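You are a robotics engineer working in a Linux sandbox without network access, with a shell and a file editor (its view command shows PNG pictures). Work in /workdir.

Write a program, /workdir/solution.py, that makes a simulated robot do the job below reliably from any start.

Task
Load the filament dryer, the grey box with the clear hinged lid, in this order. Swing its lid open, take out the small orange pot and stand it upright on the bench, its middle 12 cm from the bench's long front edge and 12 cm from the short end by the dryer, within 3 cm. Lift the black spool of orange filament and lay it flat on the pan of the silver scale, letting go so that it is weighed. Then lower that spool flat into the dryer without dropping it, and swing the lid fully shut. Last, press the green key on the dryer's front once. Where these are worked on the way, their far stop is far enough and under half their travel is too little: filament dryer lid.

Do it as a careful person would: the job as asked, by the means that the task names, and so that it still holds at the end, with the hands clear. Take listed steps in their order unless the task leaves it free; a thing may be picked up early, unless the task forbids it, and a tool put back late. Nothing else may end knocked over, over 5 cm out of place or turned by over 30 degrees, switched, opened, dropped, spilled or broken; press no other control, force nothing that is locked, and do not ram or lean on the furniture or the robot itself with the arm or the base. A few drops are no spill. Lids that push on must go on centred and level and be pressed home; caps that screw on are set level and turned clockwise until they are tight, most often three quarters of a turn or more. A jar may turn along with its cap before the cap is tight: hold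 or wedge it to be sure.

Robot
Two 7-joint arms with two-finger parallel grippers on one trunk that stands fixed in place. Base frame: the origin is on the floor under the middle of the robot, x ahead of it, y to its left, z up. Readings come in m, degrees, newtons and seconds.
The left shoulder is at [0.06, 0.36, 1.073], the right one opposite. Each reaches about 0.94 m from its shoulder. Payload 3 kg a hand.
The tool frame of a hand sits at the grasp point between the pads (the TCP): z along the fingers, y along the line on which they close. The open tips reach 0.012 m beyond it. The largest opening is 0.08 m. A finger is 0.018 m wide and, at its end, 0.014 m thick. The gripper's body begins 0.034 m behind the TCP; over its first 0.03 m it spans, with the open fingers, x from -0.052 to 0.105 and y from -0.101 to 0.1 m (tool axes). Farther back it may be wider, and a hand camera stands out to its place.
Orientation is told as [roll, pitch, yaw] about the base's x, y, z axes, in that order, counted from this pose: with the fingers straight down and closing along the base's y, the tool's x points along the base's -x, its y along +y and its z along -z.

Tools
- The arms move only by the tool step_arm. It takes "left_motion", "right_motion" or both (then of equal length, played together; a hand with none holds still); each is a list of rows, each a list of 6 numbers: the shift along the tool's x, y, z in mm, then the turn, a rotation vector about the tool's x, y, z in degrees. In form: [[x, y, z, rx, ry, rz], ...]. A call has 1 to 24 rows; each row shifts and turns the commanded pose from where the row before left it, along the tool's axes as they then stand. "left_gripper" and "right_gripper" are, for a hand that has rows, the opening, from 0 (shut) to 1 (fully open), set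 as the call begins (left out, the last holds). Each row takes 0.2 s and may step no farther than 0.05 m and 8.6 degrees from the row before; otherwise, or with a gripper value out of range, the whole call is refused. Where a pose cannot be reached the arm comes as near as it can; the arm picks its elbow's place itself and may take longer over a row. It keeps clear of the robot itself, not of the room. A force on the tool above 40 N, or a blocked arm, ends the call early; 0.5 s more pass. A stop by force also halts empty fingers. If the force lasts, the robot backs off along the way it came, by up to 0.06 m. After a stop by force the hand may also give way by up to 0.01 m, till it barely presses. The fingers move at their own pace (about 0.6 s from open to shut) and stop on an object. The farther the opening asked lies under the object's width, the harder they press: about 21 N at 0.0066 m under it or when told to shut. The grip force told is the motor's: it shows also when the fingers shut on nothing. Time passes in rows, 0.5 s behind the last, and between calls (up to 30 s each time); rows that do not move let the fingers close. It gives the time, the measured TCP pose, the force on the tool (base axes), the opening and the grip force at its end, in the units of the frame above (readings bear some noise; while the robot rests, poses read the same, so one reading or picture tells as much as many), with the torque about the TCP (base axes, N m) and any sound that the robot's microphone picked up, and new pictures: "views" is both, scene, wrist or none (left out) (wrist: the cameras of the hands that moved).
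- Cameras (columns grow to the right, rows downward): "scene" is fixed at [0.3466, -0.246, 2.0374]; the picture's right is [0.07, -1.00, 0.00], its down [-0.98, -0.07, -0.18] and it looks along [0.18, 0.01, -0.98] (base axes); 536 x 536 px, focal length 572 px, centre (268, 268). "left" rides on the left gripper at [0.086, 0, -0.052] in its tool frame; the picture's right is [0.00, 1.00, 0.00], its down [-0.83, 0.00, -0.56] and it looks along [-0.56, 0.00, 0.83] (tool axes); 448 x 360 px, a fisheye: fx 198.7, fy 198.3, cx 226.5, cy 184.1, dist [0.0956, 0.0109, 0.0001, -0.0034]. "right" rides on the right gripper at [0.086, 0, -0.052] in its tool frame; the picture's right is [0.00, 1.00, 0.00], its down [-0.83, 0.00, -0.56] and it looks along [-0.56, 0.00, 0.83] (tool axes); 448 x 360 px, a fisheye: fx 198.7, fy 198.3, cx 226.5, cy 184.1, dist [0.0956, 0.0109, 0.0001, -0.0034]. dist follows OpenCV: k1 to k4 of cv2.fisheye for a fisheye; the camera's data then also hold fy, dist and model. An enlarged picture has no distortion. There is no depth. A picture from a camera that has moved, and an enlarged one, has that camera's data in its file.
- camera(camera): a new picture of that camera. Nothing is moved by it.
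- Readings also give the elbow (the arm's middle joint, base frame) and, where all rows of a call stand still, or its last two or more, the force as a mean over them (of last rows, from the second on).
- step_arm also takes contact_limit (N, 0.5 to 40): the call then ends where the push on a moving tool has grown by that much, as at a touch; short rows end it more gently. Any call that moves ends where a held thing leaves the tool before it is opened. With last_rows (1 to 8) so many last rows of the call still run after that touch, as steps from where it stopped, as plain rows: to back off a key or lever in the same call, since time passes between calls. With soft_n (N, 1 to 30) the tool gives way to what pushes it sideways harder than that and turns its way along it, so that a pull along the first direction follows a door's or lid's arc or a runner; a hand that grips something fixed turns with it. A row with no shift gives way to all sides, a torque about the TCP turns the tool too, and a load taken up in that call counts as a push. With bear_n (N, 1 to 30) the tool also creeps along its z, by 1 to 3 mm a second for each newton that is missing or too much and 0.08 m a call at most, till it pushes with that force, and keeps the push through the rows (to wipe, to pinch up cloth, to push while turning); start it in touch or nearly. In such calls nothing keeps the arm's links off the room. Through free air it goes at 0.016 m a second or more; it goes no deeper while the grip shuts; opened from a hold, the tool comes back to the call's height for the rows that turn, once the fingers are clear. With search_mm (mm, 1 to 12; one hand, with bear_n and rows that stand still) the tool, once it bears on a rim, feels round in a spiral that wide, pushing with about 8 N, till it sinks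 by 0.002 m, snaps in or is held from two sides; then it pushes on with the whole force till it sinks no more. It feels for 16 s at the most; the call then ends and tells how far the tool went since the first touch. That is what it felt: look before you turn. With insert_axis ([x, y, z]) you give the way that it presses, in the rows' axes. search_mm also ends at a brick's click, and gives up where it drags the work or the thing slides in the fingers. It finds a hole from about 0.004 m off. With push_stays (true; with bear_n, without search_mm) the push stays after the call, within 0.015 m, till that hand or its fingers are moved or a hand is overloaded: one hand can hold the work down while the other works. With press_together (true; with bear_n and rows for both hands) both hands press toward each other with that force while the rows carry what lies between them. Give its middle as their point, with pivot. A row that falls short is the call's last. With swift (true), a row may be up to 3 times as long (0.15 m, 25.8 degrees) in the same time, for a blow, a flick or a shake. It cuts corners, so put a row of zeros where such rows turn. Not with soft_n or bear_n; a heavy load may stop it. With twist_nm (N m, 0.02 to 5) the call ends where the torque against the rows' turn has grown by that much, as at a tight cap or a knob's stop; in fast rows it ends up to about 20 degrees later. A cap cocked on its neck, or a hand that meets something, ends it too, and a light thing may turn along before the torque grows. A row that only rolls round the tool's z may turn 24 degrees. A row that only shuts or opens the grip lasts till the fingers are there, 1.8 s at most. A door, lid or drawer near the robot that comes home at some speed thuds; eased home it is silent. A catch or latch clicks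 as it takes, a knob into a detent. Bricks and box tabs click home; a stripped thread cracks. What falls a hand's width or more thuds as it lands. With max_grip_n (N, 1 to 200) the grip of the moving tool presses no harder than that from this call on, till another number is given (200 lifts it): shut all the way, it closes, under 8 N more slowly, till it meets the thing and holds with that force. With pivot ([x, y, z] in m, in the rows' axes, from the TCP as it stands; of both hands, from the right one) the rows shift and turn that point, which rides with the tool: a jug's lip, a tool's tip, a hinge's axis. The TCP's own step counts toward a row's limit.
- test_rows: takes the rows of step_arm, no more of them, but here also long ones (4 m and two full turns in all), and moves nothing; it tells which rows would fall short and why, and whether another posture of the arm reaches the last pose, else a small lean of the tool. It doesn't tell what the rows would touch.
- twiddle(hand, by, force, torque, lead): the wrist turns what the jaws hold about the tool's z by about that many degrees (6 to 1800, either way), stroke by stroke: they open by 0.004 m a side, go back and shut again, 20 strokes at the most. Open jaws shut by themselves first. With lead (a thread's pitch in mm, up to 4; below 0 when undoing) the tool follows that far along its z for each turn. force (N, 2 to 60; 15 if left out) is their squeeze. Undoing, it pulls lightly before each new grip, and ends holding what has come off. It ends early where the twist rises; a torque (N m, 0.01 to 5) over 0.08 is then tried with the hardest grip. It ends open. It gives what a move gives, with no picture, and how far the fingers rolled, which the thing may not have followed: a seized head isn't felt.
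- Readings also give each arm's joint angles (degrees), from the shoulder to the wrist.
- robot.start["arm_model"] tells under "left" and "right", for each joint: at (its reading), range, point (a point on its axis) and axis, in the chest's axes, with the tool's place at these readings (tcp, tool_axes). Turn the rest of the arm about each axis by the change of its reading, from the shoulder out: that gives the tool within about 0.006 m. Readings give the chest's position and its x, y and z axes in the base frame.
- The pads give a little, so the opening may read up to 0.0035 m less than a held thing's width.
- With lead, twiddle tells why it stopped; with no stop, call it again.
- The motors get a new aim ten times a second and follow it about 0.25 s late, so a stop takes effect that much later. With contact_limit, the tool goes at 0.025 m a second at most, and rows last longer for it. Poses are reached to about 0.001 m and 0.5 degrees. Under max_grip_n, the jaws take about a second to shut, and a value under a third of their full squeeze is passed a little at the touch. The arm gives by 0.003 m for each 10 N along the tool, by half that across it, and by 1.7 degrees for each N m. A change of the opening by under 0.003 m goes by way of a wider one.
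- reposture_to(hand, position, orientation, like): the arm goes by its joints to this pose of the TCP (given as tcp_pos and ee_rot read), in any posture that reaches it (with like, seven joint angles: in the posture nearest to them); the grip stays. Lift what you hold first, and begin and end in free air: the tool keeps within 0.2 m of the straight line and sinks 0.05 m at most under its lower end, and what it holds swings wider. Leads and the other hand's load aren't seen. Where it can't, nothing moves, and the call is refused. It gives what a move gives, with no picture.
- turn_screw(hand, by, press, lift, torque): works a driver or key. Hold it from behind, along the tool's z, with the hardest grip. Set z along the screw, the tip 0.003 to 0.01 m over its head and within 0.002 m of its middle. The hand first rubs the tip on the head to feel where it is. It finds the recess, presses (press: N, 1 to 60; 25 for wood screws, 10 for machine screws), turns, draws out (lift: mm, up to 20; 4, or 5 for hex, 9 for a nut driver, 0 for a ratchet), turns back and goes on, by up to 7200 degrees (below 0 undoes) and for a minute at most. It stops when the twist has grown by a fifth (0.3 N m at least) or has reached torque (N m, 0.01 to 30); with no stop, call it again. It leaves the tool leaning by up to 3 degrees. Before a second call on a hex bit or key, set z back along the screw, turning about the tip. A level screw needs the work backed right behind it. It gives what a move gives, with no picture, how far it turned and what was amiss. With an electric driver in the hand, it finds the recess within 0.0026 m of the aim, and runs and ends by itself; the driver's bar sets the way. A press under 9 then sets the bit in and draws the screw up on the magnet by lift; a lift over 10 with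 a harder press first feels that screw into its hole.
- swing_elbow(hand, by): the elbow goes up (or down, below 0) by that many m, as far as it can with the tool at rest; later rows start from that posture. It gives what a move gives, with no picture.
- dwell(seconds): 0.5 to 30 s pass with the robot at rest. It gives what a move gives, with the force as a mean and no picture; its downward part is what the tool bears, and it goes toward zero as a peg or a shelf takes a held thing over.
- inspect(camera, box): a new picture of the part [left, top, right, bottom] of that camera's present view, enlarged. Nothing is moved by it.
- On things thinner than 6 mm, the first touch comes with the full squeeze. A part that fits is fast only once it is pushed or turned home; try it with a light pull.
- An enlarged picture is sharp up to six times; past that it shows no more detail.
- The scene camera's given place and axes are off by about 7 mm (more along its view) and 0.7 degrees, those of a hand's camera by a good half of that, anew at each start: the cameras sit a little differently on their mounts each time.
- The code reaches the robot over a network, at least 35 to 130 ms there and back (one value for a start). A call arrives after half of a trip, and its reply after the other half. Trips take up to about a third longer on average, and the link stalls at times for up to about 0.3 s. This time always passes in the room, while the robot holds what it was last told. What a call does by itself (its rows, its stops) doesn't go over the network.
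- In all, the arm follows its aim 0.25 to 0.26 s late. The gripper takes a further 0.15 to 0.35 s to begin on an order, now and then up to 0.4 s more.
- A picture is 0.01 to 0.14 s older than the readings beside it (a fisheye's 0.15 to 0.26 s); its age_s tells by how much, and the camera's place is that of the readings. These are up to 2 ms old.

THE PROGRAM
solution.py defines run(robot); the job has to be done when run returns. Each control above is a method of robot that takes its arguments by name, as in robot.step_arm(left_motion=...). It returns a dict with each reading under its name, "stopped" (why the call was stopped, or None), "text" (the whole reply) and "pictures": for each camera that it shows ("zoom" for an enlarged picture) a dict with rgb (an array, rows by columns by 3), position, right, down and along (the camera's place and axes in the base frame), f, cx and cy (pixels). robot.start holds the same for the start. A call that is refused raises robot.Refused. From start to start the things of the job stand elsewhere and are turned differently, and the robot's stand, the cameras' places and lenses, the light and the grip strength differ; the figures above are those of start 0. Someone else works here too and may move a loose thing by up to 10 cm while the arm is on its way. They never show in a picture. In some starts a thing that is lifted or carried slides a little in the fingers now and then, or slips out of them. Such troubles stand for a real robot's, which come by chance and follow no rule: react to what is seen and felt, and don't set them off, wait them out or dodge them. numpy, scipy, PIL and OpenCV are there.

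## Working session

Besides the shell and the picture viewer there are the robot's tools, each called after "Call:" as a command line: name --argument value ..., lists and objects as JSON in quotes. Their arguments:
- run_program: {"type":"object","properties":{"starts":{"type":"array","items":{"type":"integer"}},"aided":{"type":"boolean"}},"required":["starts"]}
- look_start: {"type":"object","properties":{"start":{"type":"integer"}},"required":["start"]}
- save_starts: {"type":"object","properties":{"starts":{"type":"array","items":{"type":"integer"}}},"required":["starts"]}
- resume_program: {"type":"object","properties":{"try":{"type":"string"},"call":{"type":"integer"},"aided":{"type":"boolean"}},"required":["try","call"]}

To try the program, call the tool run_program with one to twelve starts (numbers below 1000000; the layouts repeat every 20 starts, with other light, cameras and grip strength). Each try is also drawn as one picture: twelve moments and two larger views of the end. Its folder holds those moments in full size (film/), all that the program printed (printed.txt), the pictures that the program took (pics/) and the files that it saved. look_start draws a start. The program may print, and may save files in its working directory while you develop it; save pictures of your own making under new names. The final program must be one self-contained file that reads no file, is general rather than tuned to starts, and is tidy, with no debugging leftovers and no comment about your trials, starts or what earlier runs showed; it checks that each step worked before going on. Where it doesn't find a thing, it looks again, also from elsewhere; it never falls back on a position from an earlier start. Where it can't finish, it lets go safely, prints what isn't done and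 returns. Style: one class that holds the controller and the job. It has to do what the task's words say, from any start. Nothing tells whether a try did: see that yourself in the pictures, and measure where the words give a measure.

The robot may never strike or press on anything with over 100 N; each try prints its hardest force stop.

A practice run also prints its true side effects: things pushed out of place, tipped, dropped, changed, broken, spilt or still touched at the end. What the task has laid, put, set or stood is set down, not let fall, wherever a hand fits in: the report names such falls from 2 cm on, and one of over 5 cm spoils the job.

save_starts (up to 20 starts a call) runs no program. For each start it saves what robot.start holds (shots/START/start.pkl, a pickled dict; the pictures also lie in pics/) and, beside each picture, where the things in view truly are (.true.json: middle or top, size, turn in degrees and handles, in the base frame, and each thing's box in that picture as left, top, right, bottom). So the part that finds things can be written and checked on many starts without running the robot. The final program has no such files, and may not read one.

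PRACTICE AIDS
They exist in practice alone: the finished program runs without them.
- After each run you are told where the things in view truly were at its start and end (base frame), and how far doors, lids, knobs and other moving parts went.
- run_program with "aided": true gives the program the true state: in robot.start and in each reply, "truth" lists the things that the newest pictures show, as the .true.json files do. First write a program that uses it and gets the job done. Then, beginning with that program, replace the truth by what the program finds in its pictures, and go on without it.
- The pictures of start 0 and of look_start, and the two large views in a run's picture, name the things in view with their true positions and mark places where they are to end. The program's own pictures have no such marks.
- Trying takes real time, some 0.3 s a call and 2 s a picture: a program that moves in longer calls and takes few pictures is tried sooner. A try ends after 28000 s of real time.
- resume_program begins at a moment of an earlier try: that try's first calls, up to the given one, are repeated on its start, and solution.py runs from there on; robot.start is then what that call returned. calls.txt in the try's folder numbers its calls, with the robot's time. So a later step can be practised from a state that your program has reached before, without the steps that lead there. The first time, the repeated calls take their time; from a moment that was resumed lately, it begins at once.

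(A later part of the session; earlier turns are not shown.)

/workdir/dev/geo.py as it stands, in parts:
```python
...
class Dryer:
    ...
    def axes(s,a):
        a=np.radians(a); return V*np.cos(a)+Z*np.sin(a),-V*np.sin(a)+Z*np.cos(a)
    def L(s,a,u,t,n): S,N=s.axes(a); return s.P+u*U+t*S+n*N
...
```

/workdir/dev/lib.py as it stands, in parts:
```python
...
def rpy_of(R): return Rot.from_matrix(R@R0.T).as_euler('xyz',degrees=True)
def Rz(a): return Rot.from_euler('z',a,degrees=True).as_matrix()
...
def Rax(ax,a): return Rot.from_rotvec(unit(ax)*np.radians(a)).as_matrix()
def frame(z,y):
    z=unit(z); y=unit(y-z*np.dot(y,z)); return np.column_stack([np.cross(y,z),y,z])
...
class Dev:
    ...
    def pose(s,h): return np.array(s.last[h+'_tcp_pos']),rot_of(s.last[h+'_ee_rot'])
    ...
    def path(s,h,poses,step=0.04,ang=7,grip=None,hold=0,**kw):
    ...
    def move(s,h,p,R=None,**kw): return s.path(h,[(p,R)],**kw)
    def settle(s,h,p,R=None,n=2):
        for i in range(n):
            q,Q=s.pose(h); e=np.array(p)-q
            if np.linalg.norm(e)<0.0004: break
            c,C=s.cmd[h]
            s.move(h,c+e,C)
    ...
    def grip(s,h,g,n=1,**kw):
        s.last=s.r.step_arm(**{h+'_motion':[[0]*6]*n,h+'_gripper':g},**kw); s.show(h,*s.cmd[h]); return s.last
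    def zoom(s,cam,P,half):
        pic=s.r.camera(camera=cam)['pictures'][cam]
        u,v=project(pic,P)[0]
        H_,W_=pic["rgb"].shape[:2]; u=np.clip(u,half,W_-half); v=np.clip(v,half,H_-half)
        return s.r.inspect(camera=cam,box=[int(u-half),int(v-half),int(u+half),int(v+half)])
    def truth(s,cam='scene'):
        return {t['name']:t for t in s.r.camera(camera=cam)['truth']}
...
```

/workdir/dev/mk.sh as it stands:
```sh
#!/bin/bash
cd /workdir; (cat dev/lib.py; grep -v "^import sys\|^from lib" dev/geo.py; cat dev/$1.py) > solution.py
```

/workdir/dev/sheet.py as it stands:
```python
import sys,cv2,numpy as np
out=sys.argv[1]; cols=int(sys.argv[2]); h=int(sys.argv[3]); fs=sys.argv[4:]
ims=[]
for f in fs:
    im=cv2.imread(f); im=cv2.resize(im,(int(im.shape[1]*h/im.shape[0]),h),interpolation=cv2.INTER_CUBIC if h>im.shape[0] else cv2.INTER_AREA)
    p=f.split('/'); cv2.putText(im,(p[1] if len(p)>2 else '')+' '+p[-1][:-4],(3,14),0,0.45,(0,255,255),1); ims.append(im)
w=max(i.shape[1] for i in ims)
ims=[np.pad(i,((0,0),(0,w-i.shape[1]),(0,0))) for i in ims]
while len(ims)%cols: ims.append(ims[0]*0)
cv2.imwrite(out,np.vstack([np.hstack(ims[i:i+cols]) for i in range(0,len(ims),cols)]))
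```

```bash
cd /workdir; cat >> dev/geo.py <<'E'
def fork(dr,a,u,s,n,phi,g,w):
    """pose with the lower fingertip's inner edge at lid point (u,s,n); phi = angle into the underside, g = turn from -S to +U"""
    S,N=dr.axes(a); f,g=np.radians([phi,g])
    z=(-S*np.cos(g)+U*np.sin(g))*np.cos(f)+N*np.sin(f)
    R=frame(z,-N)
    return dr.L(a,u,s,n)-0.012*z-w/2*R[:,1],R
def hookpose(dr,a,u,s,n,beta,w):
    """pose with the upper fingertip's inner edge at lid point"""
    p,R=fork(dr,a,u,s,n,-beta,0,w); return p+w*R[:,1],R
def lerp_keys(keys,n):
    keys=np.array(keys,float); out=[]
    for k0,k1,m in zip(keys[:-1],keys[1:],n):
        out+=[k0+(k1-k0)*t for t in np.linspace(0,1,m+1)[1:]]
    return out
E
cat > dev/e8.py <<'E'
def run(robot):
    d=Dev(robot); dr=Dryer([0.9053,-0.4383])
    def lid():
        t=d.truth().get('filament dryer lid'); print('LID',t and t['now'])
    w=0.06
    p,R=hookpose(dr,0,0,0.25,0.03,45,w); print(R)
    d.move('right',p+[0,0,0.05],R,grip=w/0.08)
    d.move('right',p,R); d.settle('right',p)
    p,R=hookpose(dr,0,0,0.24,0.017,45,w)
    d.move('right',p,R); d.settle('right',p)
    d.zoom('right',dr.L(0,0,0.23,0.02),80)
    p,R=hookpose(dr,0,0,0.223,0.017,45,w)
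    d.move('right',p,R,step=0.005); d.settle('right',p)
    d.zoom('right',dr.L(0,0,0.23,0.02),80)
    d.path('right',[hookpose(dr,a,0,s,n,b,w) for a,s,n,b in lerp_keys([(0,0.223,0.017,45),(3,0.222,0.021,44),(12,0.219,0.023,35),(35,0.214,0.0245,0)],[2,4,10])],hold=2)
    lid()
    d.grip('right',0.02/0.08,4); lid()
    d.zoom('right',dr.L(35,0,0.23,0.02),80)
    w=0.02
    d.path('right',[fork(dr,*k,w) for k in lerp_keys([(33,0,0.214,0,0,0),(33,0,0.236,0,0,0),(33,-0.10,0.236,0,0,0),],[3,8])],hold=2); lid()
    w=0.034
    d.path('right',[fork(dr,*k,w) for k in lerp_keys([(33,-0.10,0.236,0,0,0),(45,-0.107,0.236,0,10,45),(60,-0.107,0.22,0,20,75),(70,-0.105,0.19,0,30,85)],[7,6,5])],hold=2,grip=w/0.08); lid()
    a0=70
    for a in (75,80,84,88,92):
        d.path('right',[fork(dr,a,-0.105,0.19,0,35,90,w)],step=0.005,hold=2); lid()
        d.path('right',[fork(dr,a-2,-0.105,0.19,0,35,90,w)],step=0.005,hold=5); lid()
    d.zoom('right',dr.L(90,-0.1,0.19,0.0),100)
    d.path('right',[fork(dr,100,-0.105,0.19,0,35,90,w)],step=0.005,hold=2); lid()
E
dev/mk.sh e8
```

```text
(no output)
```

Call:
run_program --starts '[13]' --aided true

```text
start 13: the program ran to its end; ended at 44 s after 48 calls; force stops 0; side effects: dryer lid is still touched; picture: runs/009_start13/film.png
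truly, at the start (base frame, m): filament dryer lid middle [0.901, -0.434, 0.879], turned to -0.0 degrees (shut 0.0, open 100.0); printed desiccant pot middle [0.877, -0.41, 0.824], turned -135.0 degrees; bench front strip top [1.004, 0.552, 0.76], turned -135.0 degrees; part-used orange filament spool middle [0.604, 0.195, 0.792], turned 139.0 degrees; kitchen scale pan top [0.819, -0.041, 0.778], turned -135.0 degrees; filament dryer well top [0.905, -0.438, 0.794], turned -135.0 degrees; filament dryer key middle [0.752, -0.387, 0.823], slid to -0.0 (shut 0.0, open 0.003)
truly, at the end (base frame, m): filament dryer lid middle [0.975, -0.505, 0.998], turned to 74.9 degrees (shut 0.0, open 100.0); printed desiccant pot middle [0.867, -0.407, 0.824], turned -133.0 degrees; bench front strip top [1.004, 0.552, 0.76], turned -135.0 degrees; part-used orange filament spool middle [0.604, 0.195, 0.792], turned 139.0 degrees; kitchen scale pan top [0.819, -0.041, 0.778], turned -135.0 degrees; filament dryer well top [0.898, -0.433, 0.794], turned -133.0 degrees; filament dryer key middle [0.742, -0.388, 0.823], slid to -0.0 (shut 0.0, open 0.003); filament dryer middle [0.883, -0.42, 0.812], turned -133.0 degrees; filament dryer plug middle [1.151, -0.458, 0.93], turned -135.0 degrees; filament dryer cord middle [1.076, -0.476, 0.791]; marker pen cap middle [0.703, -0.329, 0.769], turned 51.0 degrees; marker pen middle [0.737, -0.287, 0.769], turned 51.0 degrees
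truly, parts that move: filament dryer lid turns from 0 (shut) to 100 (open) degrees: -0 at the start, -0 to 74.9 on the way, 74.9 at the end; filament dryer key slides from 0 (shut) to 3 (open) mm: -0 at the start, -0 to -0 on the way, -0 at the end
 [-3.   0.7  0.6] F [-0.6, -0.6, -0.1] T [-0.04, 0.01, 0.02] op 0.034 0.0 q [-50, 93, 74, 43, -123, -29, 25] 
LID 69.1
r t 30.3 at [0.8718, -0.5821, 1.0555] err [-17.5  16.4   1.2] [-6.  -2.2  0.8] F [0.0, 2.8, -1.2] T [-0.03, -0.04, -0.01] op 0.0343 1.0 q [-44, 90, 64, 34, -119, -32, 35] ['right hand out of reach, approached as far as the arm can: row 3 (row 3: joint 6 at its end (1 is at the shoulder); short by 0.005 m and 1.0 degrees)']
LID 71.3
r t 32.3 at [0.8674, -0.5785, 1.0545] err [-17.3  15.3   1.2] [-6.  -2.3  0.4] F [-0.1, 0.0, -0.1] T [-0.02, 0.01, -0.04] op 0.0343 0.0 q [-50, 92, 71, 45, -118, -29, 23] 
LID 69.6
r t 33.8 at [0.8745, -0.5848, 1.0576] err [-24.1  23.    1.9] [-7.6 -3.8  0.5] F [-0.6, -0.2, 0.4] T [-0.02, 0.06, 0.0] op 0.0341 0.0 q [-43, 87, 56, 35, -110, -33, 35] ['right hand out of reach, approached as far as the arm can: row 4 (row 4: joint 6 at its end (1 is at the shoulder); short by 0.005 m and 1.0 degrees)']
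LID 72.5
r t 35.8 at [0.8694, -0.5813, 1.0559] err [-24.6  21.8   0.8] [-7.7 -3.8  0.3] F [0.9, 1.8, -0.2] T [-0.02, 0.0, -0.04] op 0.0344 0.9 q [-50, 90, 70, 45, -116, -28, 24] 
LID 71.0
r t 37.0 at [0.8746, -0.5871, 1.0577] err [-33.4  30.1   1.6] [-9.8 -5.9  0.4] F [0.6, -0.8, 0.7] T [0.0, 0.03, 0.03] op 0.0342 0.0 q [-43, 87, 56, 34, -111, -33, 37] ['right hand out of reach, approached as far as the arm can: row 3 (row 3: joint 6 at its end (1 is at the shoulder); short by 0.006 m and 1.0 degrees)']
LID 73.5
r t 39.1 at [0.87, -0.5831, 1.057] err [-33.3  29.4   1. ] [-9.8 -6.1  0.2] F [-0.8, -0.5, 0.0] T [0.03, 0.01, 0.03] op 0.0342 0.1 q [-50, 89, 68, 46, -113, -28, 24] 
LID 73.5
r t 40.6 at [0.8759, -0.5897, 1.0595] err [-41.5  36.9   3.9] [-11.8  -7.7   0.3] F [0.9, 0.7, -0.1] T [0.0, 0.01, -0.02] op 0.0342 0.0 q [-43, 85, 51, 34, -107, -33, 39] ['right hand out of reach, approached as far as the arm can: row 3 (row 3: joint 6 at its end (1 is at the shoulder); short by 0.004 m and 1.0 degrees)']
LID 74.6
r t 42.6 at [0.871, -0.5852, 1.0576] err [-41.7  36.7   1.6] [-11.8  -7.7  -0. ] F [-0.6, 0.6, 0.9] T [-0.03, -0.02, 0.0] op 0.0342 0.0 q [-51, 89, 67, 47, -112, -27, 25] 
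LID 74.6
r t 44.2 at [0.8765, -0.5902, 1.0596] err [-59.5  54.9   7.7] [-17.  -13.    0.2] F [-0.6, 1.0, 0.0] T [0.01, -0.01, 0.01] op 0.034 0.2 q [-43, 85, 52, 35, -108, -32, 39] ['right hand out of reach, approached as far as the arm can: row 3 (row 3: joint 6 at its end (1 is at the shoulder); short by 0.004 m and 1.0 degrees)']
LID 74.9
```

```bash
cd /workdir; cut -c1-300 runs/009_start13/printed.txt | head -30
```

```text
[[-0.7071 -0.5     0.5   ]
 [-0.7071  0.5    -0.5   ]
 [ 0.     -0.7071 -0.7071]]
r t 3.3 at [0.7986, -0.3311, 0.9354] err [ 0.6 -0.1  2.1] [-0.1 -0.1  0.2] F [0.2, -0.3, -0.5] T [-0.04, 0.0, -0.01] op 0.06 0.0 q [7, 34, -2, 98, -66, 36, 13] 
r t 4.3 at [0.7973, -0.3306, 0.8846] err [-0.7  0.4  1.3] [-0.1 -0.3  0.1] F [-0.4, 0.3, -0.2] T [0.0, -0.03, 0.01] op 0.06 0.0 q [9, 39, -4, 96, -70, 34, 19] 
r t 5.1 at [0.7992, -0.332, 0.8822] err [ 0.4 -0.5  0.3] [-0.1 -0.1  0.1] F [0.0, -0.3, 0.2] T [0.01, 0.01, -0.05] op 0.06 0.1 q [8, 40, -4, 96, -70, 34, 19] 
r t 5.8 at [0.7977, -0.3304, 0.8826] err [ 0.1  0.1 -0.4] [-0.1 -0.1  0.2] F [-0.6, -0.1, -0.5] T [0.01, 0.04, 0.01] op 0.06 0.0 q [9, 39, -4, 96, -70, 34, 19] 
r t 6.8 at [0.8039, -0.3367, 0.8693] err [-1.2  1.4 -1. ] [-0.1 -0.1  0.1] F [0.2, -0.2, -0.4] T [-0.03, 0.01, 0.01] op 0.06 0.1 q [8, 42, -4, 94, -71, 33, 19] 
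r t 7.6 at [0.8059, -0.3382, 0.8702] err [-0.4  1.3 -1. ] [-0.1 -0.2  0.1] F [-0.6, 0.5, 0.5] T [0.0, -0.03, -0.01] op 0.06 0.1 q [8, 42, -4, 94, -70, 33, 19] 
r t 8.3 at [0.8048, -0.338, 0.8704] err [-0.7  1.4 -0.9] [-0.1 -0.1  0.2] F [0.3, -0.2, 0.2] T [0.01, -0.03, -0.02] op 0.06 0.2 q [8, 42, -4, 94, -71, 33, 19] 
r t 9.8 at [0.816, -0.3481, 0.8688] err [-1.1  2.  -1.5] [-0.2 -0.4  0.1] F [-4.3, 3.1, -0.6] T [-0.08, -0.18, -0.11] op 0.0594 0.0 q [7, 44, -4, 92, -70, 32, 18] 
r t 10.6 at [0.8162, -0.3486, 0.8699] err [-2.   3.5 -1.8] [-0.3 -0.6  0.1] F [-8.1, 5.0, -0.1] T [-0.14, -0.31, -0.11] op 0.0586 0.1 q [7, 43, -4, 92, -70, 32, 18] 
r t 11.4 at [0.8165, -0.3488, 0.8704] err [-2.7  4.9 -1.7] [-0.5 -0.8 -0. ] F [-11.3, 6.7, 0.1] T [-0.27, -0.43, -0.17] op 0.0588 0.0 q [7, 43, -4, 92, -70, 32, 18] 
r t 15.7 at [0.8624, -0.3951, 0.9902] err [-0.3  0.6 -0.9] [-0.1  0.1  0.1] F [-0.3, -0.5, 0.0] T [-0.04, 0.02, 0.0] op 0.0595 0.1 q [6, 39, -6, 85, -70, 36, 10] 
LID 35.0
r t 17.5 at [0.8622, -0.3948, 0.9902] err [-0.5  0.9 -0.9] [-0.1  0.1  0.1] F [-0.8, 2.1, -0.6] T [-0.02, -0.02, 0.0] op 0.0197 0.0 q [6, 39, -6, 85, -70, 36, 10] 
LID 29.8
r t 20.9 at [0.7827, -0.4575, 1.0088] err [ 0.8 -1.2 -0.7] [ 0.1 -0.1  0. ] F [0.5, -0.4, -1.1] T [-0.02, 0.0, -0.02] op 0.0201 0.7 q [6, 25, -12, 104, -84, 29, 22] 
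LID 31.9
r t 25.1 at [0.8613, -0.5686, 1.0534] err [-6.4  7.2  4.3] [-3.3  0.9  0.9] F [0.0, -0.5, 0.6] T [-0.01, 0.02, 0.03] op 0.034 0.3 q [-46, 89, 67, 34, -134, -34, 39] ['right hand out of reach, approached as far as the arm can: row 18 (row 18: joint 6 at its end (1 is at the shoulder); short by 0.011 
LID 65.9
r t 27.0 at [0.8708, -0.5794, 1.0563] err [-7.   7.5  5. ] [-3.1  0.7  0.7] F [-0.6, -0.1, -0.7] T [0.01, -0.04, -0.02] op 0.034 0.2 q [-45, 91, 67, 34, -123, -32, 35] 
LID 70.7
r t 29.0 at [0.8669, -0.5761, 1.0548] err [-6.3  6.3  5. ] [-3.   0.7  0.6] F [-0.6, -0.6, -0.1] T [-0.04, 0.01, 0.02] op 0.034 0.0 q [-50, 93, 74, 43, -123, -29, 25] 
LID 69.1
r t 30.3 at [0.8718, -0.5821, 1.0555] err [-17.5  16.4   1.2] [-6.  -2.2  0.8] F [0.0, 2.8, -1.2] T [-0.03, -0.04, -0.01] op 0.0343 1.0 q [-44, 90, 64, 34, -119, -32, 35] ['right hand out of reach, approached as far as the arm can: row 3 (row 3: joint 6 at its end (1 is at the shoulder); short by 0.
LID 71.3
r t 32.3 at [0.8674, -0.5785, 1.0545] err [-17.3  15.3   1.2] [-6.  -2.3  0.4] F [-0.1, 0.0, -0.1] T [-0.02, 0.01, -0.04] op 0.0343 0.0 q [-50, 92, 71, 45, -118, -29, 23] 
LID 69.6
r t 33.8 at [0.8745, -0.5848, 1.0576] err [-24.1  23.    1.9] [-7.6 -3.8  0.5] F [-0.6, -0.2, 0.4] T [-0.02, 0.06, 0.0] op 0.0341 0.0 q [-43, 87, 56, 35, -110, -33, 35] ['right hand out of reach, approached as far as the arm can: row 4 (row 4: joint 6 at its end (1 is at the shoulder); short by 0.00
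```

```bash
cd /workdir; python3 dev/sheet.py dev/s.png 4 420 runs/009_start13/pics/*zoom*.png; ls runs/009_start13/pics | grep png | tr '\n' ' '; cat runs/009_start13/calls.txt | tr '\n' ';'
```

```text
000_left.png 000_right.png 000_scene.png 009_right.png 010_zoom.png 015_right.png 016_zoom.png 019_scene.png 021_scene.png 022_right.png 023_zoom.png 025_scene.png 027_scene.png 029_scene.png 031_scene.png 033_scene.png 035_scene.png 037_scene.png 039_scene.png 041_scene.png 043_scene.png 045_scene.png 047_scene.png 048_right.png 049_zoom.png 051_scene.png 1 3.3 s step_arm;2 4.3 s step_arm;3 5.1 s step_arm;4 5.8 s step_arm;5 6.8 s step_arm;6 7.6 s step_arm;7 8.3 s step_arm;8 8.4 s camera;9 8.4 s inspect;10 9.8 s step_arm;11 10.6 s step_arm;12 11.4 s step_arm;13 11.4 s camera;14 11.5 s inspect;15 15.7 s step_arm;16 15.7 s camera;17 17.5 s step_arm;18 17.6 s camera;19 17.6 s camera;20 17.7 s inspect;21 20.9 s step_arm;22 20.9 s camera;23 25.1 s step_arm;24 25.2 s camera;25 27.0 s step_arm;26 27.1 s camera;27 29.0 s step_arm;28 29.1 s camera;29 30.3 s step_arm;30 30.3 s camera;31 32.3 s step_arm;32 32.4 s camera;33 33.8 s step_arm;34 33.8 s camera;35 35.8 s step_arm;36 35.9 s camera;37 37.0 s step_arm;38 37.1 s camera;39 39.1 s step_arm;40 39.1 s camera;41 40.6 s step_arm;42 40.7 s camera;43 42.6 s step_arm;44 42.7 s camera;45 42.8 s camera;46 42.8 s inspect;47 44.2 s step_arm;48 44.2 s camera;
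```

View /workdir/dev/s.png

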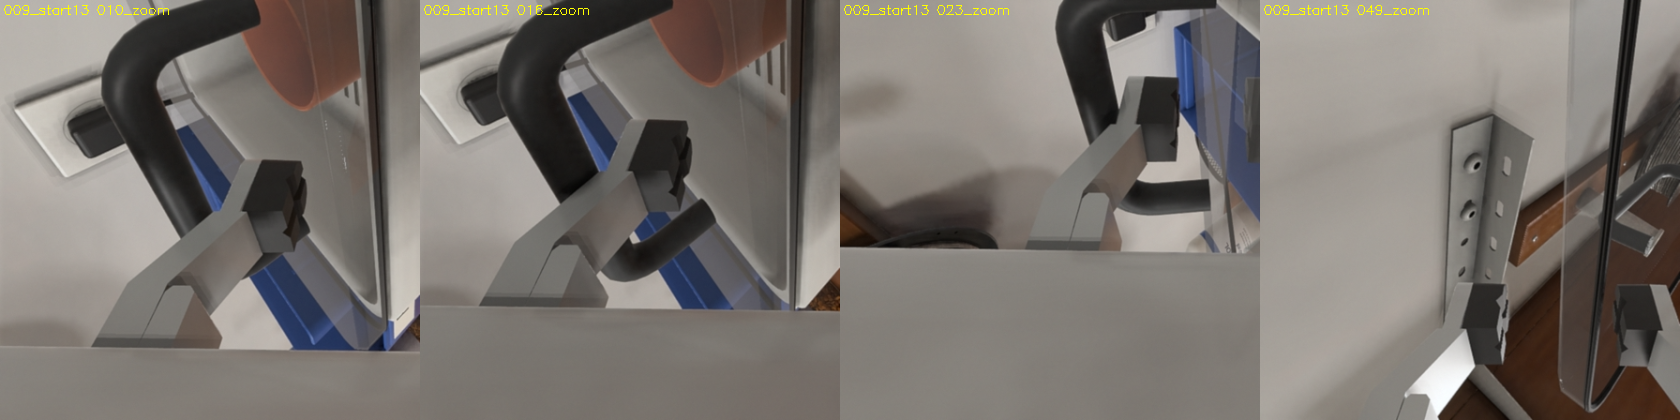

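```bash
cd /workdir; cat > dev/e9.py <<'E'
def run(robot):
    d=Dev(robot); dr=Dryer([0.9053,-0.4383]); sh=d.show; d.show=lambda *a:None
    def lid(tag=''):
        T=d.truth(); t=T.get('filament dryer lid'); p,R=d.pose('right'); w=d.last['right_opening']
        A=p+0.012*R[:,2]+w/2*R[:,1]; S,N=dr.axes(t['now'])
        l=d.last
        print(tag,'LID',t['now'],t['pivot'],'A in lid',(A-dr.P)@np.column_stack([U,S,N]),'F',l['right_ft_force'],'q',[round(v) for v in l['right_joint angles']],[x[:150] for x in l['text'].split('\n') if 'reach' in x or 'heard' in x or 'stopped' in x])
    w=0.06
    p,R=hookpose(dr,0,0,0.25,0.03,45,w)
    d.move('right',p+[0,0,0.05],R,grip=w/0.08)
    d.move('right',p,R)
    p,R=hookpose(dr,0,0,0.24,0.018,45,w)
    d.move('right',p,R); d.settle('right',p); lid('pre')
    p,R=hookpose(dr,0,0,0.228,0.018,45,w)
    d.move('right',p,R,step=0.005); lid('in')
    d.path('right',[hookpose(dr,a,0,s,n,b,w) for a,s,n,b in lerp_keys([(0,0.228,0.018,45),(3,0.226,0.022,44),(12,0.221,0.0235,35),(35,0.214,0.0245,0)],[2,4,10])],hold=2)
    lid('hooked')
    w=0.02
    d.grip('right',w/0.08,4); lid('closed')
    for s in (0.214,0.22,0.226,0.232,0.238,0.244):
        d.path('right',[fork(dr,33,0,s,0,0,0,w)],step=0.003,hold=2); lid(s)
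    d.path('right',[fork(dr,33,0,0.236,0,0,0,w)],step=0.003,hold=2)
    for u in (-0.05,-0.09,-0.105):
        d.path('right',[fork(dr,33,u,0.236,0,0,0,w)],step=0.01,hold=2); lid(u)
    w=0.03
    K=[(33,-0.105,0.236,0,0,0),(45,-0.105,0.236,0,0,15),(55,-0.105,0.236,0,2,40),(65,-0.107,0.23,0,10,60),(75,-0.107,0.2,0,22,72),(82,-0.107,0.19,0,30,80),(86,-0.107,0.18,0,33,85)]
    for k0,k1 in zip(K[:-1],K[1:]):
        d.path('right',[fork(dr,*k,w) for k in lerp_keys([k0,k1],[5])],hold=2,grip=w/0.08); lid(k1[0])
E
dev/mk.sh e9
```

```text
(no output)
```

Call:
run_program --starts '[13]' --aided true

```text
start 13: the program ran to its end; ended at 42 s after 43 calls; force stops 2, the hardest at 51 N; side effects: dryer lid is still touched; picture: runs/010_start13/film.png
truly, at the start (base frame, m): filament dryer lid middle [0.901, -0.434, 0.879], turned to -0.0 degrees (shut 0.0, open 100.0); printed desiccant pot middle [0.877, -0.41, 0.824], turned -135.0 degrees; bench front strip top [1.004, 0.552, 0.76], turned -135.0 degrees; part-used orange filament spool middle [0.604, 0.195, 0.792], turned 139.0 degrees; kitchen scale pan top [0.819, -0.041, 0.778], turned -135.0 degrees; filament dryer well top [0.905, -0.438, 0.794], turned -135.0 degrees; filament dryer key middle [0.752, -0.387, 0.823], slid to -0.0 (shut 0.0, open 0.003)
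truly, at the end (base frame, m): filament dryer lid middle [0.986, -0.522, 0.998], turned to 72.8 degrees (shut 0.0, open 100.0); printed desiccant pot middle [0.916, -0.469, 0.824], turned -123.0 degrees; bench front strip top [1.004, 0.552, 0.76], turned -135.0 degrees; part-used orange filament spool middle [0.604, 0.195, 0.792], turned 139.0 degrees; kitchen scale pan top [0.819, -0.041, 0.778], turned -135.0 degrees; filament dryer key middle [0.743, -0.442, 0.823], slid to -0.0 (shut 0.0, open 0.003); filament dryer middle [0.887, -0.454, 0.812], turned -125.0 degrees; filament dryer plug middle [1.151, -0.458, 0.93], turned -135.0 degrees; filament dryer cord middle [1.084, -0.483, 0.791]; marker pen cap middle [0.703, -0.329, 0.769], turned 51.0 degrees
truly, parts that move: filament dryer lid turns from 0 (shut) to 100 (open) degrees: -0 at the start, -0 to 72.8 on the way, 72.8 at the end; filament dryer key slides from 0 (shut) to 3 (open) mm: -0 at the start, -0 to -0 on the way, -0 at the end
[0.5, 0.1, 1.0] q [7, 43, -4, 92, -69, 33, 17] []
hooked LID 34.9 [0.996, -0.529, 0.866] A in lid [-0.0007  0.2129 -0.0364] F [-0.7, -0.2, 0.5] q [6, 39, -6, 85, -71, 36, 11] []
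closed LID 29.7 [0.996, -0.529, 0.866] A in lid [-0.0007  0.214   0.0029] F [-0.7, 1.1, -0.2] q [6, 39, -6, 85, -71, 36, 11] []
0.214 LID 31.6 [0.996, -0.529, 0.866] A in lid [-0.0003  0.2123  0.0035] F [0.6, -0.3, -2.7] q [7, 39, -7, 84, -73, 36, 12] []
0.22 LID 31.4 [0.996, -0.529, 0.866] A in lid [0.0006 0.2195 0.0037] F [-0.2, -1.0, -0.5] q [7, 38, -7, 85, -73, 36, 13] []
0.226 LID 31.7 [0.996, -0.529, 0.866] A in lid [-0.0004  0.2256  0.0041] F [0.9, 0.3, -1.4] q [8, 37, -7, 86, -73, 36, 13] []
0.232 LID 31.1 [0.996, -0.529, 0.866] A in lid [0.0009 0.2306 0.0069] F [2.4, -3.3, -4.5] q [8, 37, -7, 87, -73, 37, 13] []
0.238 LID 31.4 [0.997, -0.525, 0.866] A in lid [0.0012 0.2337 0.0051] F [6.4, -2.0, -4.6] q [8, 36, -7, 87, -73, 37, 14] []
0.244 LID 32.5 [1.001, -0.507, 0.866] A in lid [0.0014 0.2409 0.0005] F [6.4, -2.2, -4.3] q [8, 35, -7, 88, -73, 37, 14] []
-0.05 LID 31.9 [1.001, -0.507, 0.866] A in lid [-0.0504  0.2346  0.0045] F [-0.4, 1.4, -0.6] q [7, 30, -10, 97, -78, 32, 18] []
-0.09 LID 31.6 [1.001, -0.507, 0.866] A in lid [-0.0919  0.2338  0.0051] F [-0.1, -1.2, -1.5] q [6, 26, -12, 103, -83, 30, 21] []
-0.105 LID 31.9 [0.998, -0.509, 0.866] A in lid [-0.1051  0.2348  0.0044] F [0.9, 0.7, -2.9] q [6, 24, -13, 105, -85, 28, 23] []
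45 LID 43.8 [0.998, -0.509, 0.866] A in lid [-0.1028  0.2335  0.0038] F [4.1, -0.1, -4.3] q [-12, 25, 0, 103, -54, 10, -14] []
55 LID 53.5 [0.997, -0.511, 0.866] A in lid [-0.1046  0.2359  0.0072] F [1.7, 1.6, 0.1] q [-58, 40, 52, 100, -25, 6, -61] []
65 LID 63.5 [0.996, -0.511, 0.867] A in lid [-0.1035  0.2388  0.0071] F [-3.3, 8.7, 16.8] q [-68, 65, 73, 92, -23, 8, -76] []
75 LID 68.4 [0.994, -0.509, 0.866] A in lid [-0.1026  0.24    0.0043] F [-0.3, 6.8, 11.0] q [-68, 70, 76, 89, -22, 6, -77] ['stopped in row 4 (right hand): the force on the tool passed its limit at 41 N (the readings are from after the stop); the commanded pose is now the me']
82 LID 63.1 [1.011, -0.535, 0.87] A in lid [-0.1096  0.2322  0.0413] F [1.1, -0.9, -4.6] q [-68, 74, 78, 87, -21, 4, -76] ['stopped in row 3 (right hand): the force on the tool passed its limit at 51 N (the readings are from after the stop); the commanded pose is now the me']
86 LID 72.8 [1.009, -0.538, 0.866] A in lid [-0.1018  0.1759  0.0407] F [0.8, 0.2, 0.7] q [-59, 94, 89, 73, -19, -2, -80] []
```

```bash
cd /workdir; cat >> dev/geo.py <<'E'
def lidpose(dr,a,u,s,n,phi,rho,w):
    """lower/left fingertip's inner edge at lid point; camera left (rho 0) or up (rho 90)"""
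    S,N=dr.axes(a); f=np.radians(phi)
    z=-S*np.cos(f)+N*np.sin(f)
    R=frame(z,np.cross(z,U))@Rz(rho)
    return dr.L(a,u,s,n)-0.012*z+w/2*R[:,1],R
def hook2(dr,a,u,s,n,beta,w):
    p,R=lidpose(dr,a,u,s,n,-beta,0,w); return p-w*R[:,1],R
E
cat > dev/e10.py <<'E'
def run(robot):
    d=Dev(robot); dr=Dryer([0.9053,-0.4383]); sh=d.show; d.show=lambda *a:None
    def lid(tag=''):
        T=d.truth(); t=T.get('filament dryer lid'); p,R=d.pose('right'); w=d.last['right_opening']
        A=p+0.012*R[:,2]-w/2*R[:,1]; S,N=dr.axes(t['now'])
        l=d.last
        print(tag,'LID',t['now'],t['pivot'][:2],'A',(A-dr.P)@np.column_stack([U,S,N]),'w',w,'F',l['right_ft_force'],'q',[round(v) for v in l['right_joint angles']],[x[:150] for x in l['text'].split('\n') if 'reach' in x or 'heard' in x or 'stopped' in x])
    w=0.06
    p,R=hook2(dr,0,0,0.25,0.03,45,w)
    d.last=robot.reposture_to(hand='right',position=list(p+[0,0,0.1]),orientation=list(rpy_of(R)),like=[7,30,-2,100,-66,36,-167]); d.cmd['right']=d.pose('right'); sh('right')
    d.move('right',p,R,grip=w/0.08)
    p,R=hook2(dr,0,0,0.24,0.018,45,w)
    d.move('right',p,R); d.settle('right',p); lid('pre')
    p,R=hook2(dr,0,0,0.228,0.018,45,w)
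    d.move('right',p,R,step=0.005); lid('in')
    d.path('right',[hook2(dr,a,0,s,n,b,w) for a,s,n,b in lerp_keys([(0,0.228,0.018,45),(3,0.226,0.022,44),(12,0.221,0.0235,35),(38,0.216,0.0245,0)],[2,4,10])],hold=2)
    lid('hooked')
    w=0.016
    d.grip('right',w/0.08,4); lid('closed')
    for k in [(33,0,0.218,0.004,0,0,0.016),(33,0,0.222,0.005,10,0,0.018),(33,0,0.223,0.006,18,0,0.022),(33,0,0.223,0.006,25,0,0.035),(33,0,0.223,0.006,35,0,0.05),(33,0,0.218,0.006,35,0,0.05),(33,0,0.228,0.006,35,0,0.05),(33,0,0.223,0.006,30,0,0.05),(33,-0.10,0.223,0.006,30,0,0.05),(40,-0.10,0.223,0.006,30,0,0.05),(40,-0.10,0.223,0.006,30,45,0.05),(40,-0.10,0.223,0.006,30,90,0.05),(55,-0.10,0.223,0.006,45,90,0.05),(70,-0.10,0.2,0.006,65,90,0.05),(78,-0.10,0.18,0.006,75,90,0.05)]:
        d.path('right',[lidpose(dr,*k)],step=0.01,ang=4,hold=2,grip=k[-1]/0.08); lid(k)
    for a in (80,82,84,86,88,90):
        d.path('right',[lidpose(dr,a,-0.10,0.18,0.006,a-3,90,0.05)],step=0.003,hold=2)
        d.path('right',[lidpose(dr,a-3,-0.10,0.18,0.006,a-3,90,0.05)],step=0.003,hold=8); lid(a)
    d.zoom('right',dr.L(90,-0.12,0.18,0.0),80)
E
dev/mk.sh e10
```

```text
(no output)
```

Call:
run_program --starts '[13]' --aided true

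```text
start 13: the program ran to its end; ended at 77 s after 62 calls; force stops 0; side effects: none; picture: runs/011_start13/film.png
truly, at the start (base frame, m): filament dryer lid middle [0.901, -0.434, 0.879], turned to -0.0 degrees (shut 0.0, open 100.0); printed desiccant pot middle [0.877, -0.41, 0.824], turned -135.0 degrees; bench front strip top [1.004, 0.552, 0.76], turned -135.0 degrees; part-used orange filament spool middle [0.604, 0.195, 0.792], turned 139.0 degrees; kitchen scale pan top [0.819, -0.041, 0.778], turned -135.0 degrees; filament dryer well top [0.905, -0.438, 0.794], turned -135.0 degrees; filament dryer key middle [0.752, -0.387, 0.823], slid to -0.0 (shut 0.0, open 0.003)
truly, at the end (base frame, m): filament dryer lid middle [1.0, -0.533, 1.0], turned to 87.0 degrees (shut 0.0, open 100.0); printed desiccant pot middle [0.877, -0.41, 0.824], turned -135.0 degrees; bench front strip top [1.004, 0.552, 0.76], turned -135.0 degrees; part-used orange filament spool middle [0.604, 0.195, 0.792], turned 139.0 degrees; kitchen scale pan top [0.819, -0.041, 0.778], turned -135.0 degrees; filament dryer well top [0.905, -0.438, 0.794], turned -135.0 degrees; filament dryer key middle [0.752, -0.387, 0.823], slid to -0.0 (shut 0.0, open 0.003); filament dryer middle [0.891, -0.424, 0.812], turned -135.0 degrees; filament dryer plug middle [1.151, -0.458, 0.93], turned -135.0 degrees; filament dryer cord middle [1.077, -0.48, 0.791]; marker pen cap middle [0.703, -0.329, 0.769], turned 51.0 degrees
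truly, parts that move: filament dryer lid turns from 0 (shut) to 100 (open) degrees: -0 at the start, -0 to 87 on the way, 87 at the end; filament dryer key slides from 0 (shut) to 3 (open) mm: -0 at the start, -0 to -0 on the way, -0 at the end
.4, 1.3, -1.8] q [18, 40, -16, 89, -103, 48, -137] []
(33, 0, 0.223, 0.006, 35, 0, 0.05) LID 31.7 [0.996, -0.529] A [0.0005 0.2213 0.0106] w 0.0504 F [0.0, 0.4, -1.1] q [22, 42, -19, 89, -110, 56, -129] []
(33, 0, 0.218, 0.006, 35, 0, 0.05) LID 31.7 [0.996, -0.529] A [-0.0004  0.2165  0.0106] w 0.0504 F [0.3, 0.2, -0.9] q [21, 43, -19, 89, -110, 55, -129] []
(33, 0, 0.228, 0.006, 35, 0, 0.05) LID 31.5 [0.996, -0.529] A [0.0009 0.2268 0.0107] w 0.0504 F [-0.3, 0.9, -0.8] q [22, 41, -19, 90, -110, 56, -129] []
(33, 0, 0.223, 0.006, 30, 0, 0.05) LID 31.7 [0.996, -0.529] A [0.0012 0.2226 0.0105] w 0.0504 F [-0.8, 0.3, -0.8] q [20, 41, -18, 89, -106, 51, -133] []
(33, -0.1, 0.223, 0.006, 30, 0, 0.05) LID 31.8 [0.996, -0.529] A [-0.1013  0.2224  0.0103] w 0.0504 F [0.1, 0.8, -2.0] q [20, 29, -23, 107, -118, 50, -122] []
(40, -0.1, 0.223, 0.006, 30, 0, 0.05) LID 38.8 [0.996, -0.529] A [-0.101   0.2217  0.0106] w 0.0504 F [0.3, -0.1, -1.7] q [16, 28, -22, 102, -111, 41, -132] []
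(40, -0.1, 0.223, 0.006, 30, 45, 0.05) LID 40.3 [0.996, -0.529] A [-0.0991  0.2221  0.0051] w 0.0504 F [-0.3, 0.4, -1.7] q [13, 27, -19, 105, -114, 42, -85] []
(40, -0.1, 0.223, 0.006, 30, 90, 0.05) LID 40.6 [0.996, -0.529] A [-0.0996  0.2221  0.0033] w 0.05 F [-0.9, 0.7, -1.2] q [10, 27, -16, 107, -117, 44, -37] []
(55, -0.1, 0.223, 0.006, 45, 90, 0.05) LID 55.4 [0.996, -0.529] A [-0.0998  0.2218  0.0043] w 0.0499 F [-0.6, 0.9, 0.2] q [7, 29, -16, 99, -115, 39, -43] []
(70, -0.1, 0.2, 0.006, 65, 90, 0.05) LID 70.3 [0.996, -0.529] A [-0.0996  0.1985  0.0069] w 0.0499 F [-0.4, 0.5, -0.4] q [3, 38, -17, 86, -118, 37, -41] []
(78, -0.1, 0.18, 0.006, 75, 90, 0.05) LID 77.8 [0.996, -0.529] A [-0.0982  0.1783  0.008 ] w 0.0503 F [0.2, 0.5, 0.2] q [1, 44, -17, 78, -119, 36, -40] []
80 LID 79.3 [0.996, -0.529] A [-0.0997  0.1782 -0.0009] w 0.0503 F [-0.5, 0.3, -1.0] q [2, 44, -18, 80, -122, 40, -36] []
82 LID 81.2 [0.996, -0.529] A [-0.0996  0.1793  0.0001] w 0.0503 F [0.8, 0.3, -0.1] q [2, 45, -18, 78, -122, 39, -36] []
84 LID 83.5 [0.996, -0.529] A [-0.1005  0.1784 -0.0004] w 0.0503 F [1.1, 0.2, -0.5] q [1, 46, -18, 76, -121, 38, -37] []
86 LID 85.3 [0.996, -0.529] A [-0.0992  0.1793  0.0001] w 0.0503 F [0.8, 0.1, -0.2] q [0, 47, -18, 74, -121, 37, -38] []
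88 LID 87.0 [0.996, -0.529] A [-0.0997  0.1786  0.0007] w 0.0505 F [0.2, -1.1, 0.2] q [0, 48, -18, 72, -120, 37, -38] []
90 LID 87.0 [0.996, -0.529] A [-0.0994  0.1789  0.0072] w 0.0501 F [0.1, 0.0, -0.1] q [-1, 49, -18, 70, -119, 36, -40] []
```

```bash
cd /workdir; cut -c1-300 runs/011_start13/printed.txt | head -8
```

```text
r t 4.6 at [0.7982, -0.3304, 0.9836]  F [0.1, -0.2, -0.4] T [-0.04, 0.0, -0.01] op 0.08 0.0 q [6, 30, 1, 98, -63, 39, -172] 
pre LID -0.0 [0.996, -0.529] A [ 0.0005  0.2828 -0.0248] w 0.06 F [-0.5, -0.3, -0.8] q [7, 42, -2, 94, -71, 34, -161] []
in LID -0.0 [0.996, -0.529] A [ 0.0006  0.27   -0.0251] w 0.06 F [0.8, -0.2, -0.8] q [6, 43, -2, 92, -70, 33, -163] []
hooked LID 38.5 [0.996, -0.529] A [ 0.0001  0.2147 -0.036 ] w 0.0595 F [0.0, 0.4, -0.5] q [2, 39, -2, 83, -66, 37, -176] []
closed LID 32.9 [0.996, -0.529] A [-0.0006  0.2152  0.0068] w 0.0161 F [-0.8, -0.9, 0.1] q [2, 39, -2, 83, -66, 37, -176] []
(33, 0, 0.218, 0.004, 0, 0, 0.016) LID 32.2 [0.996, -0.529] A [0.0002 0.2167 0.0075] w 0.0159 F [0.0, -0.7, -1.4] q [5, 39, -5, 84, -73, 37, -168] []
(33, 0, 0.222, 0.005, 10, 0, 0.018) LID 32.3 [0.996, -0.529] A [-0.0002  0.2215  0.0073] w 0.0177 F [-0.8, 1.5, -0.2] q [11, 38, -11, 87, -87, 39, -154] []
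(33, 0, 0.223, 0.006, 18, 0, 0.022) LID 31.3 [0.996, -0.529] A [0.0002 0.2217 0.0112] w 0.0216 F [-0.2, -0.2, -2.0] q [15, 39, -14, 88, -96, 43, -144] []
```

```bash
cd /workdir; cat runs/011_start13/calls.txt | tail -5; cat > dev/e11.py <<'E'
def run(robot):
    d=Dev(robot); dr=Dryer([0.9053,-0.4383]); sh=d.show; d.show=lambda *a:None
    def lid(tag=''):
        T=d.truth(); t=T.get('filament dryer lid'); p,R=d.pose('right'); w=d.last['right_opening']
        A=p+0.012*R[:,2]-w/2*R[:,1]; S,N=dr.axes(t['now'])
        l=d.last
        print(tag,'LID',t['now'],t['pivot'][:2],'A',(A-dr.P)@np.column_stack([U,S,N]),'w',w,l['right_finger_force'],'F',l['right_ft_force'],'q',[round(v) for v in l['right_joint angles']],[x[:150] for x in l['text'].split('\n') if 'reach' in x or 'heard' in x or 'stopped' in x])
    def go(*k,**kw): d.path('right',[lidpose(dr,*k)],hold=2,grip=k[-1]/0.08,**{'step':0.01,'ang':4,**kw}); lid(k)
    go(92,-0.10,0.18,0.010,88,90,0.05)
    go(92,-0.10,0.18,-0.03,88,90,0.05)
    for i in range(2): d.last=robot.dwell(seconds=30); lid('wait')
    go(92,-0.1035,0.18,-0.03,88,90,0.04)
    go(92,-0.1035,0.18,0.009,88,90,0.04)
    d.grip('right',0,max_grip_n=8); lid('pinch')
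    d.zoom('right',dr.L(90,-0.12,0.18,0.0),50)
    p,R=d.cmd['right']
    def swing(a): Q=Rax(U,a); return dr.P+Q@(p-dr.P),Q@R
    for a in (8,16,24,30):
        d.path('right',[swing(-b) for b in range(a-6,a+1,2)],hold=2); lid(-a)
    d.grip('right',0.5,8); lid('open')
    go(55,-0.10,0.21,0.004,45,90,0.05)
    go(40,-0.10,0.223,0.003,30,90,0.05)
    go(40,-0.10,0.223,0.005,30,45,0.05)
    go(38,-0.10,0.223,0.0105,25,0,0.05)
    go(36,0,0.223,0.0105,25,0,0.05)
    go(35,0,0.223,0.011,18,0,0.02)
    go(35,0,0.222,0.008,8,0,0.014)
    go(35,0,0.216,0.007,0,0,0.014)
    w=0.06
    d.grip('right',w/0.08,4); lid('hook')
    d.path('right',[hook2(dr,a,0,s,n,b,w) for a,s,n,b in lerp_keys([(0,0.228,0.018,45),(3,0.226,0.022,44),(12,0.221,0.0235,35),(38,0.216,0.0245,0)][::-1],[10,6,4])],hold=2); lid('shut')
    d.path('right',[hook2(dr,0,0,0.24,0.018,45,w),hook2(dr,0,0,0.27,0.05,45,w)],step=0.01); lid('out')
E
dev/mk.sh e11
```

```text
58 73.7 s step_arm
59 76.7 s step_arm
60 76.8 s camera
61 76.8 s camera
62 76.9 s inspect
```

Call:
resume_program --try "011_start13" --call 59 --aided true

```text
start 13: the program ran to its end; ended at 188 s after 48 calls; force stops 4, the hardest at 47 N; side effects: dryer is still touched; dryer lid is still touched; picture: runs/012_start13/film.png
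truly, at the start (base frame, m): filament dryer lid middle [0.901, -0.434, 0.879], turned to -0.0 degrees (shut 0.0, open 100.0); printed desiccant pot middle [0.877, -0.41, 0.824], turned -135.0 degrees; bench front strip top [1.004, 0.552, 0.76], turned -135.0 degrees; part-used orange filament spool middle [0.604, 0.195, 0.792], turned 139.0 degrees; kitchen scale pan top [0.819, -0.041, 0.778], turned -135.0 degrees; filament dryer well top [0.905, -0.438, 0.794], turned -135.0 degrees; filament dryer key middle [0.752, -0.387, 0.823], slid to -0.0 (shut 0.0, open 0.003)
truly, at the end (base frame, m): filament dryer lid middle [0.881, -0.416, 0.888], turned to 3.9 degrees (shut 0.0, open 100.0); printed desiccant pot middle [0.854, -0.389, 0.824], turned -134.0 degrees; bench front strip top [1.004, 0.552, 0.76], turned -135.0 degrees; part-used orange filament spool middle [0.604, 0.195, 0.792], turned 139.0 degrees; kitchen scale pan top [0.819, -0.041, 0.778], turned -135.0 degrees; filament dryer well top [0.884, -0.419, 0.794], turned -134.0 degrees; filament dryer middle [0.87, -0.405, 0.812], turned -134.0 degrees; marker pen middle [0.737, -0.287, 0.769], turned 51.0 degrees; marker pen cap middle [0.703, -0.329, 0.769], turned 51.0 degrees; printed bracket middle [0.842, -0.206, 0.78], turned -89.0 degrees; printed bracket middle [0.909, -0.173, 0.78], turned -101.0 degrees; filament dryer cord middle [1.068, -0.471, 0.791]; cleaning cloth middle [0.587, -0.212, 0.763], its own corners [[0.58, -0.104, 0.761], [0.575, -0.109, 0.763], [0.579, -0.111, 0.764], [0.583, -0.111, 0.766]], 27% lying open; printed gear middle [0.962, -0.113, 0.768], turned -118.0 degrees; parts bin middle [1.11, -0.29, 0.822], turned -135.0 degrees; filament dryer plug middle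 [1.151, -0.458, 0.93], turned -135.0 degrees
truly, parts that move: filament dryer lid turns from 0 (shut) to 100 (open) degrees: -0 at the start, -0 to 87 on the way, 3.9 at the end; filament dryer key slides from 0 (shut) to 3 (open) mm: -0 at the start, -0 to -0 on the way, -0 at the end
 47, -21, 76, -124, 41, -32] []
-16 LID 71.1 [0.999, -0.528] A [-0.1207  0.1764  0.0132] w 0.0028 9.0 F [-1.7, -2.5, -0.3] q [8, 47, -23, 84, -130, 53, -24] []
-24 LID 63.3 [0.999, -0.528] A [-0.1203  0.1767  0.0134] w 0.0028 8.6 F [-1.5, -3.1, -0.5] q [12, 48, -24, 88, -132, 65, -19] []
-30 LID 57.4 [0.999, -0.528] A [-0.1202  0.1768  0.013 ] w 0.0028 9.2 F [-5.1, -3.7, -0.2] q [14, 50, -25, 91, -132, 73, -17] []
open LID 57.3 [0.998, -0.528] A [-0.1028  0.1762  0.0128] w 0.04 0.6 F [-0.3, 1.3, 0.5] q [14, 50, -25, 91, -132, 73, -16] []
(55, -0.1, 0.21, 0.004, 45, 90, 0.05) LID 54.0 [0.998, -0.528] A [-0.0981  0.2081  0.007 ] w 0.0498 0.0 F [-1.1, 0.8, -0.6] q [10, 31, -20, 97, -113, 37, -42] []
(40, -0.1, 0.223, 0.003, 30, 90, 0.05) LID 39.4 [0.998, -0.528] A [-0.0981  0.2219  0.0052] w 0.0498 0.0 F [-0.3, 0.3, -0.6] q [14, 28, -20, 107, -116, 43, -37] []
(40, -0.1, 0.223, 0.005, 30, 45, 0.05) LID 39.1 [0.998, -0.528] A [-0.0985  0.2219  0.0073] w 0.0503 0.0 F [-0.1, -0.6, -0.2] q [17, 27, -24, 105, -113, 41, -84] []
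(38, -0.1, 0.223, 0.0105, 25, 0, 0.05) LID 37.5 [0.998, -0.528] A [-0.0977  0.2218  0.013 ] w 0.0501 0.2 F [-0.4, 0.4, -1.2] q [19, 29, -26, 101, -106, 37, -135] []
(36, 0, 0.223, 0.0105, 25, 0, 0.05) LID 35.5 [0.998, -0.528] A [0.002  0.2203 0.0115] w 0.0501 0.6 F [-0.1, 1.1, -1.6] q [20, 40, -22, 85, -95, 42, -143] []
(35, 0, 0.223, 0.011, 18, 0, 0.02) LID 32.5 [0.998, -0.528] A [0.0017 0.2182 0.0117] w 0.0359 0.6 F [-0.1, 1.4, -0.5] q [18, 40, -19, 86, -89, 39, -149] []
(35, 0, 0.222, 0.008, 8, 0, 0.014) LID 33.2 [0.998, -0.528] A [0.0022 0.2224 0.0113] w 0.0243 6.7 F [-5.5, 1.9, 4.0] q [13, 39, -14, 85, -77, 36, -161] []
(35, 0, 0.216, 0.007, 0, 0, 0.014) LID 34.1 [0.999, -0.528] A [0.0025 0.2244 0.0116] w 0.0239 6.0 F [-14.8, 4.8, 14.8] q [8, 38, -10, 83, -67, 36, -172] []
hook LID 30.2 [0.999, -0.528] A [0.0026 0.2248 0.0097] w 0.0607 0.7 F [0.1, -0.8, -1.0] q [9, 38, -10, 84, -69, 36, -171] []
shut LID 3.9 [0.978, -0.51] A [ 0.0004  0.2585 -0.0094] w 0.055 0.1 F [-1.5, -2.8, 5.1] q [8, 41, -6, 92, -63, 32, -169] ['stopped in row 20 (right hand): the force on the tool passed its limit at 44 N (the readings are from after the stop); the commanded pose is now the m']
out LID 3.9 [0.977, -0.507] A [-0.0002  0.261  -0.009 ] w 0.05 0.1 F [2.4, -4.5, 2.2] q [10, 40, -7, 93, -66, 32, -165] ['stopped in row 5 (right hand): the force on the tool passed its limit at 47 N (the readings are from after the stop); the commanded pose is now the me']
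```

```bash
cd /workdir; cut -c1-330 runs/012_start13/printed.txt | head -9; python3 dev/sheet.py dev/s.png 2 450 runs/011_start13/pics/*zoom*.png runs/012_start13/pics/*zoom*.png
```

```text
(92, -0.1, 0.18, 0.01, 88, 90, 0.05) LID 86.6 [0.998, -0.528] A [-0.0973  0.178   0.0126] w 0.0497 0.0 F [-4.1, 1.7, 0.9] q [-3, 50, -18, 68, -117, 32, -42] ['stopped in row 4 (right hand): the force on the tool passed its limit at 40 N (the readings are from after the stop); the commanded pose is now the me']
(92, -0.1, 0.18, -0.03, 88, 90, 0.05) LID 86.6 [0.998, -0.528] A [-0.0995  0.1803 -0.0122] w 0.0501 0.1 F [-0.5, 0.3, 1.1] q [0, 45, -18, 76, -116, 35, -42] []
wait LID 86.6 [0.998, -0.528] A [-0.0995  0.1803 -0.0122] w 0.0501 0.0 F [-0.7, 0.2, 0.2] q [0, 45, -18, 76, -116, 35, -42] []
wait LID 86.6 [0.998, -0.528] A [-0.0995  0.1803 -0.0122] w 0.0501 0.0 F [0.1, -0.7, -0.2] q [0, 45, -18, 76, -116, 35, -42] []
(92, -0.1035, 0.18, -0.03, 88, 90, 0.04) LID 86.6 [0.998, -0.528] A [-0.1024  0.1813 -0.0123] w 0.04 0.1 F [0.1, -0.8, -0.6] q [0, 45, -18, 76, -116, 35, -43] []
(92, -0.1035, 0.18, 0.009, 88, 90, 0.04) LID 86.5 [0.998, -0.528] A [-0.1015  0.1782  0.0131] w 0.0396 0.0 F [-5.5, 2.5, 0.9] q [-2, 50, -18, 68, -115, 32, -44] ['stopped in row 6 (right hand): the force on the tool passed its limit at 40 N (the readings are from after the stop); the commanded pose is now the me']
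pinch LID 86.4 [0.999, -0.528] A [-0.1197  0.1772  0.0136] w 0.0028 9.2 F [-3.3, 3.7, 0.5] q [-3, 50, -18, 67, -114, 31, -45] []
-8 LID 78.8 [0.999, -0.528] A [-0.12    0.1768  0.0137] w 0.0028 9.1 F [-2.4, -1.0, -0.1] q [3, 47, -21, 76, -124, 41, -32] []
-16 LID 71.1 [0.999, -0.528] A [-0.1207  0.1764  0.0132] w 0.0028 9.0 F [-1.7, -2.5, -0.3] q [8, 47, -23, 84, -130, 53, -24] []
```

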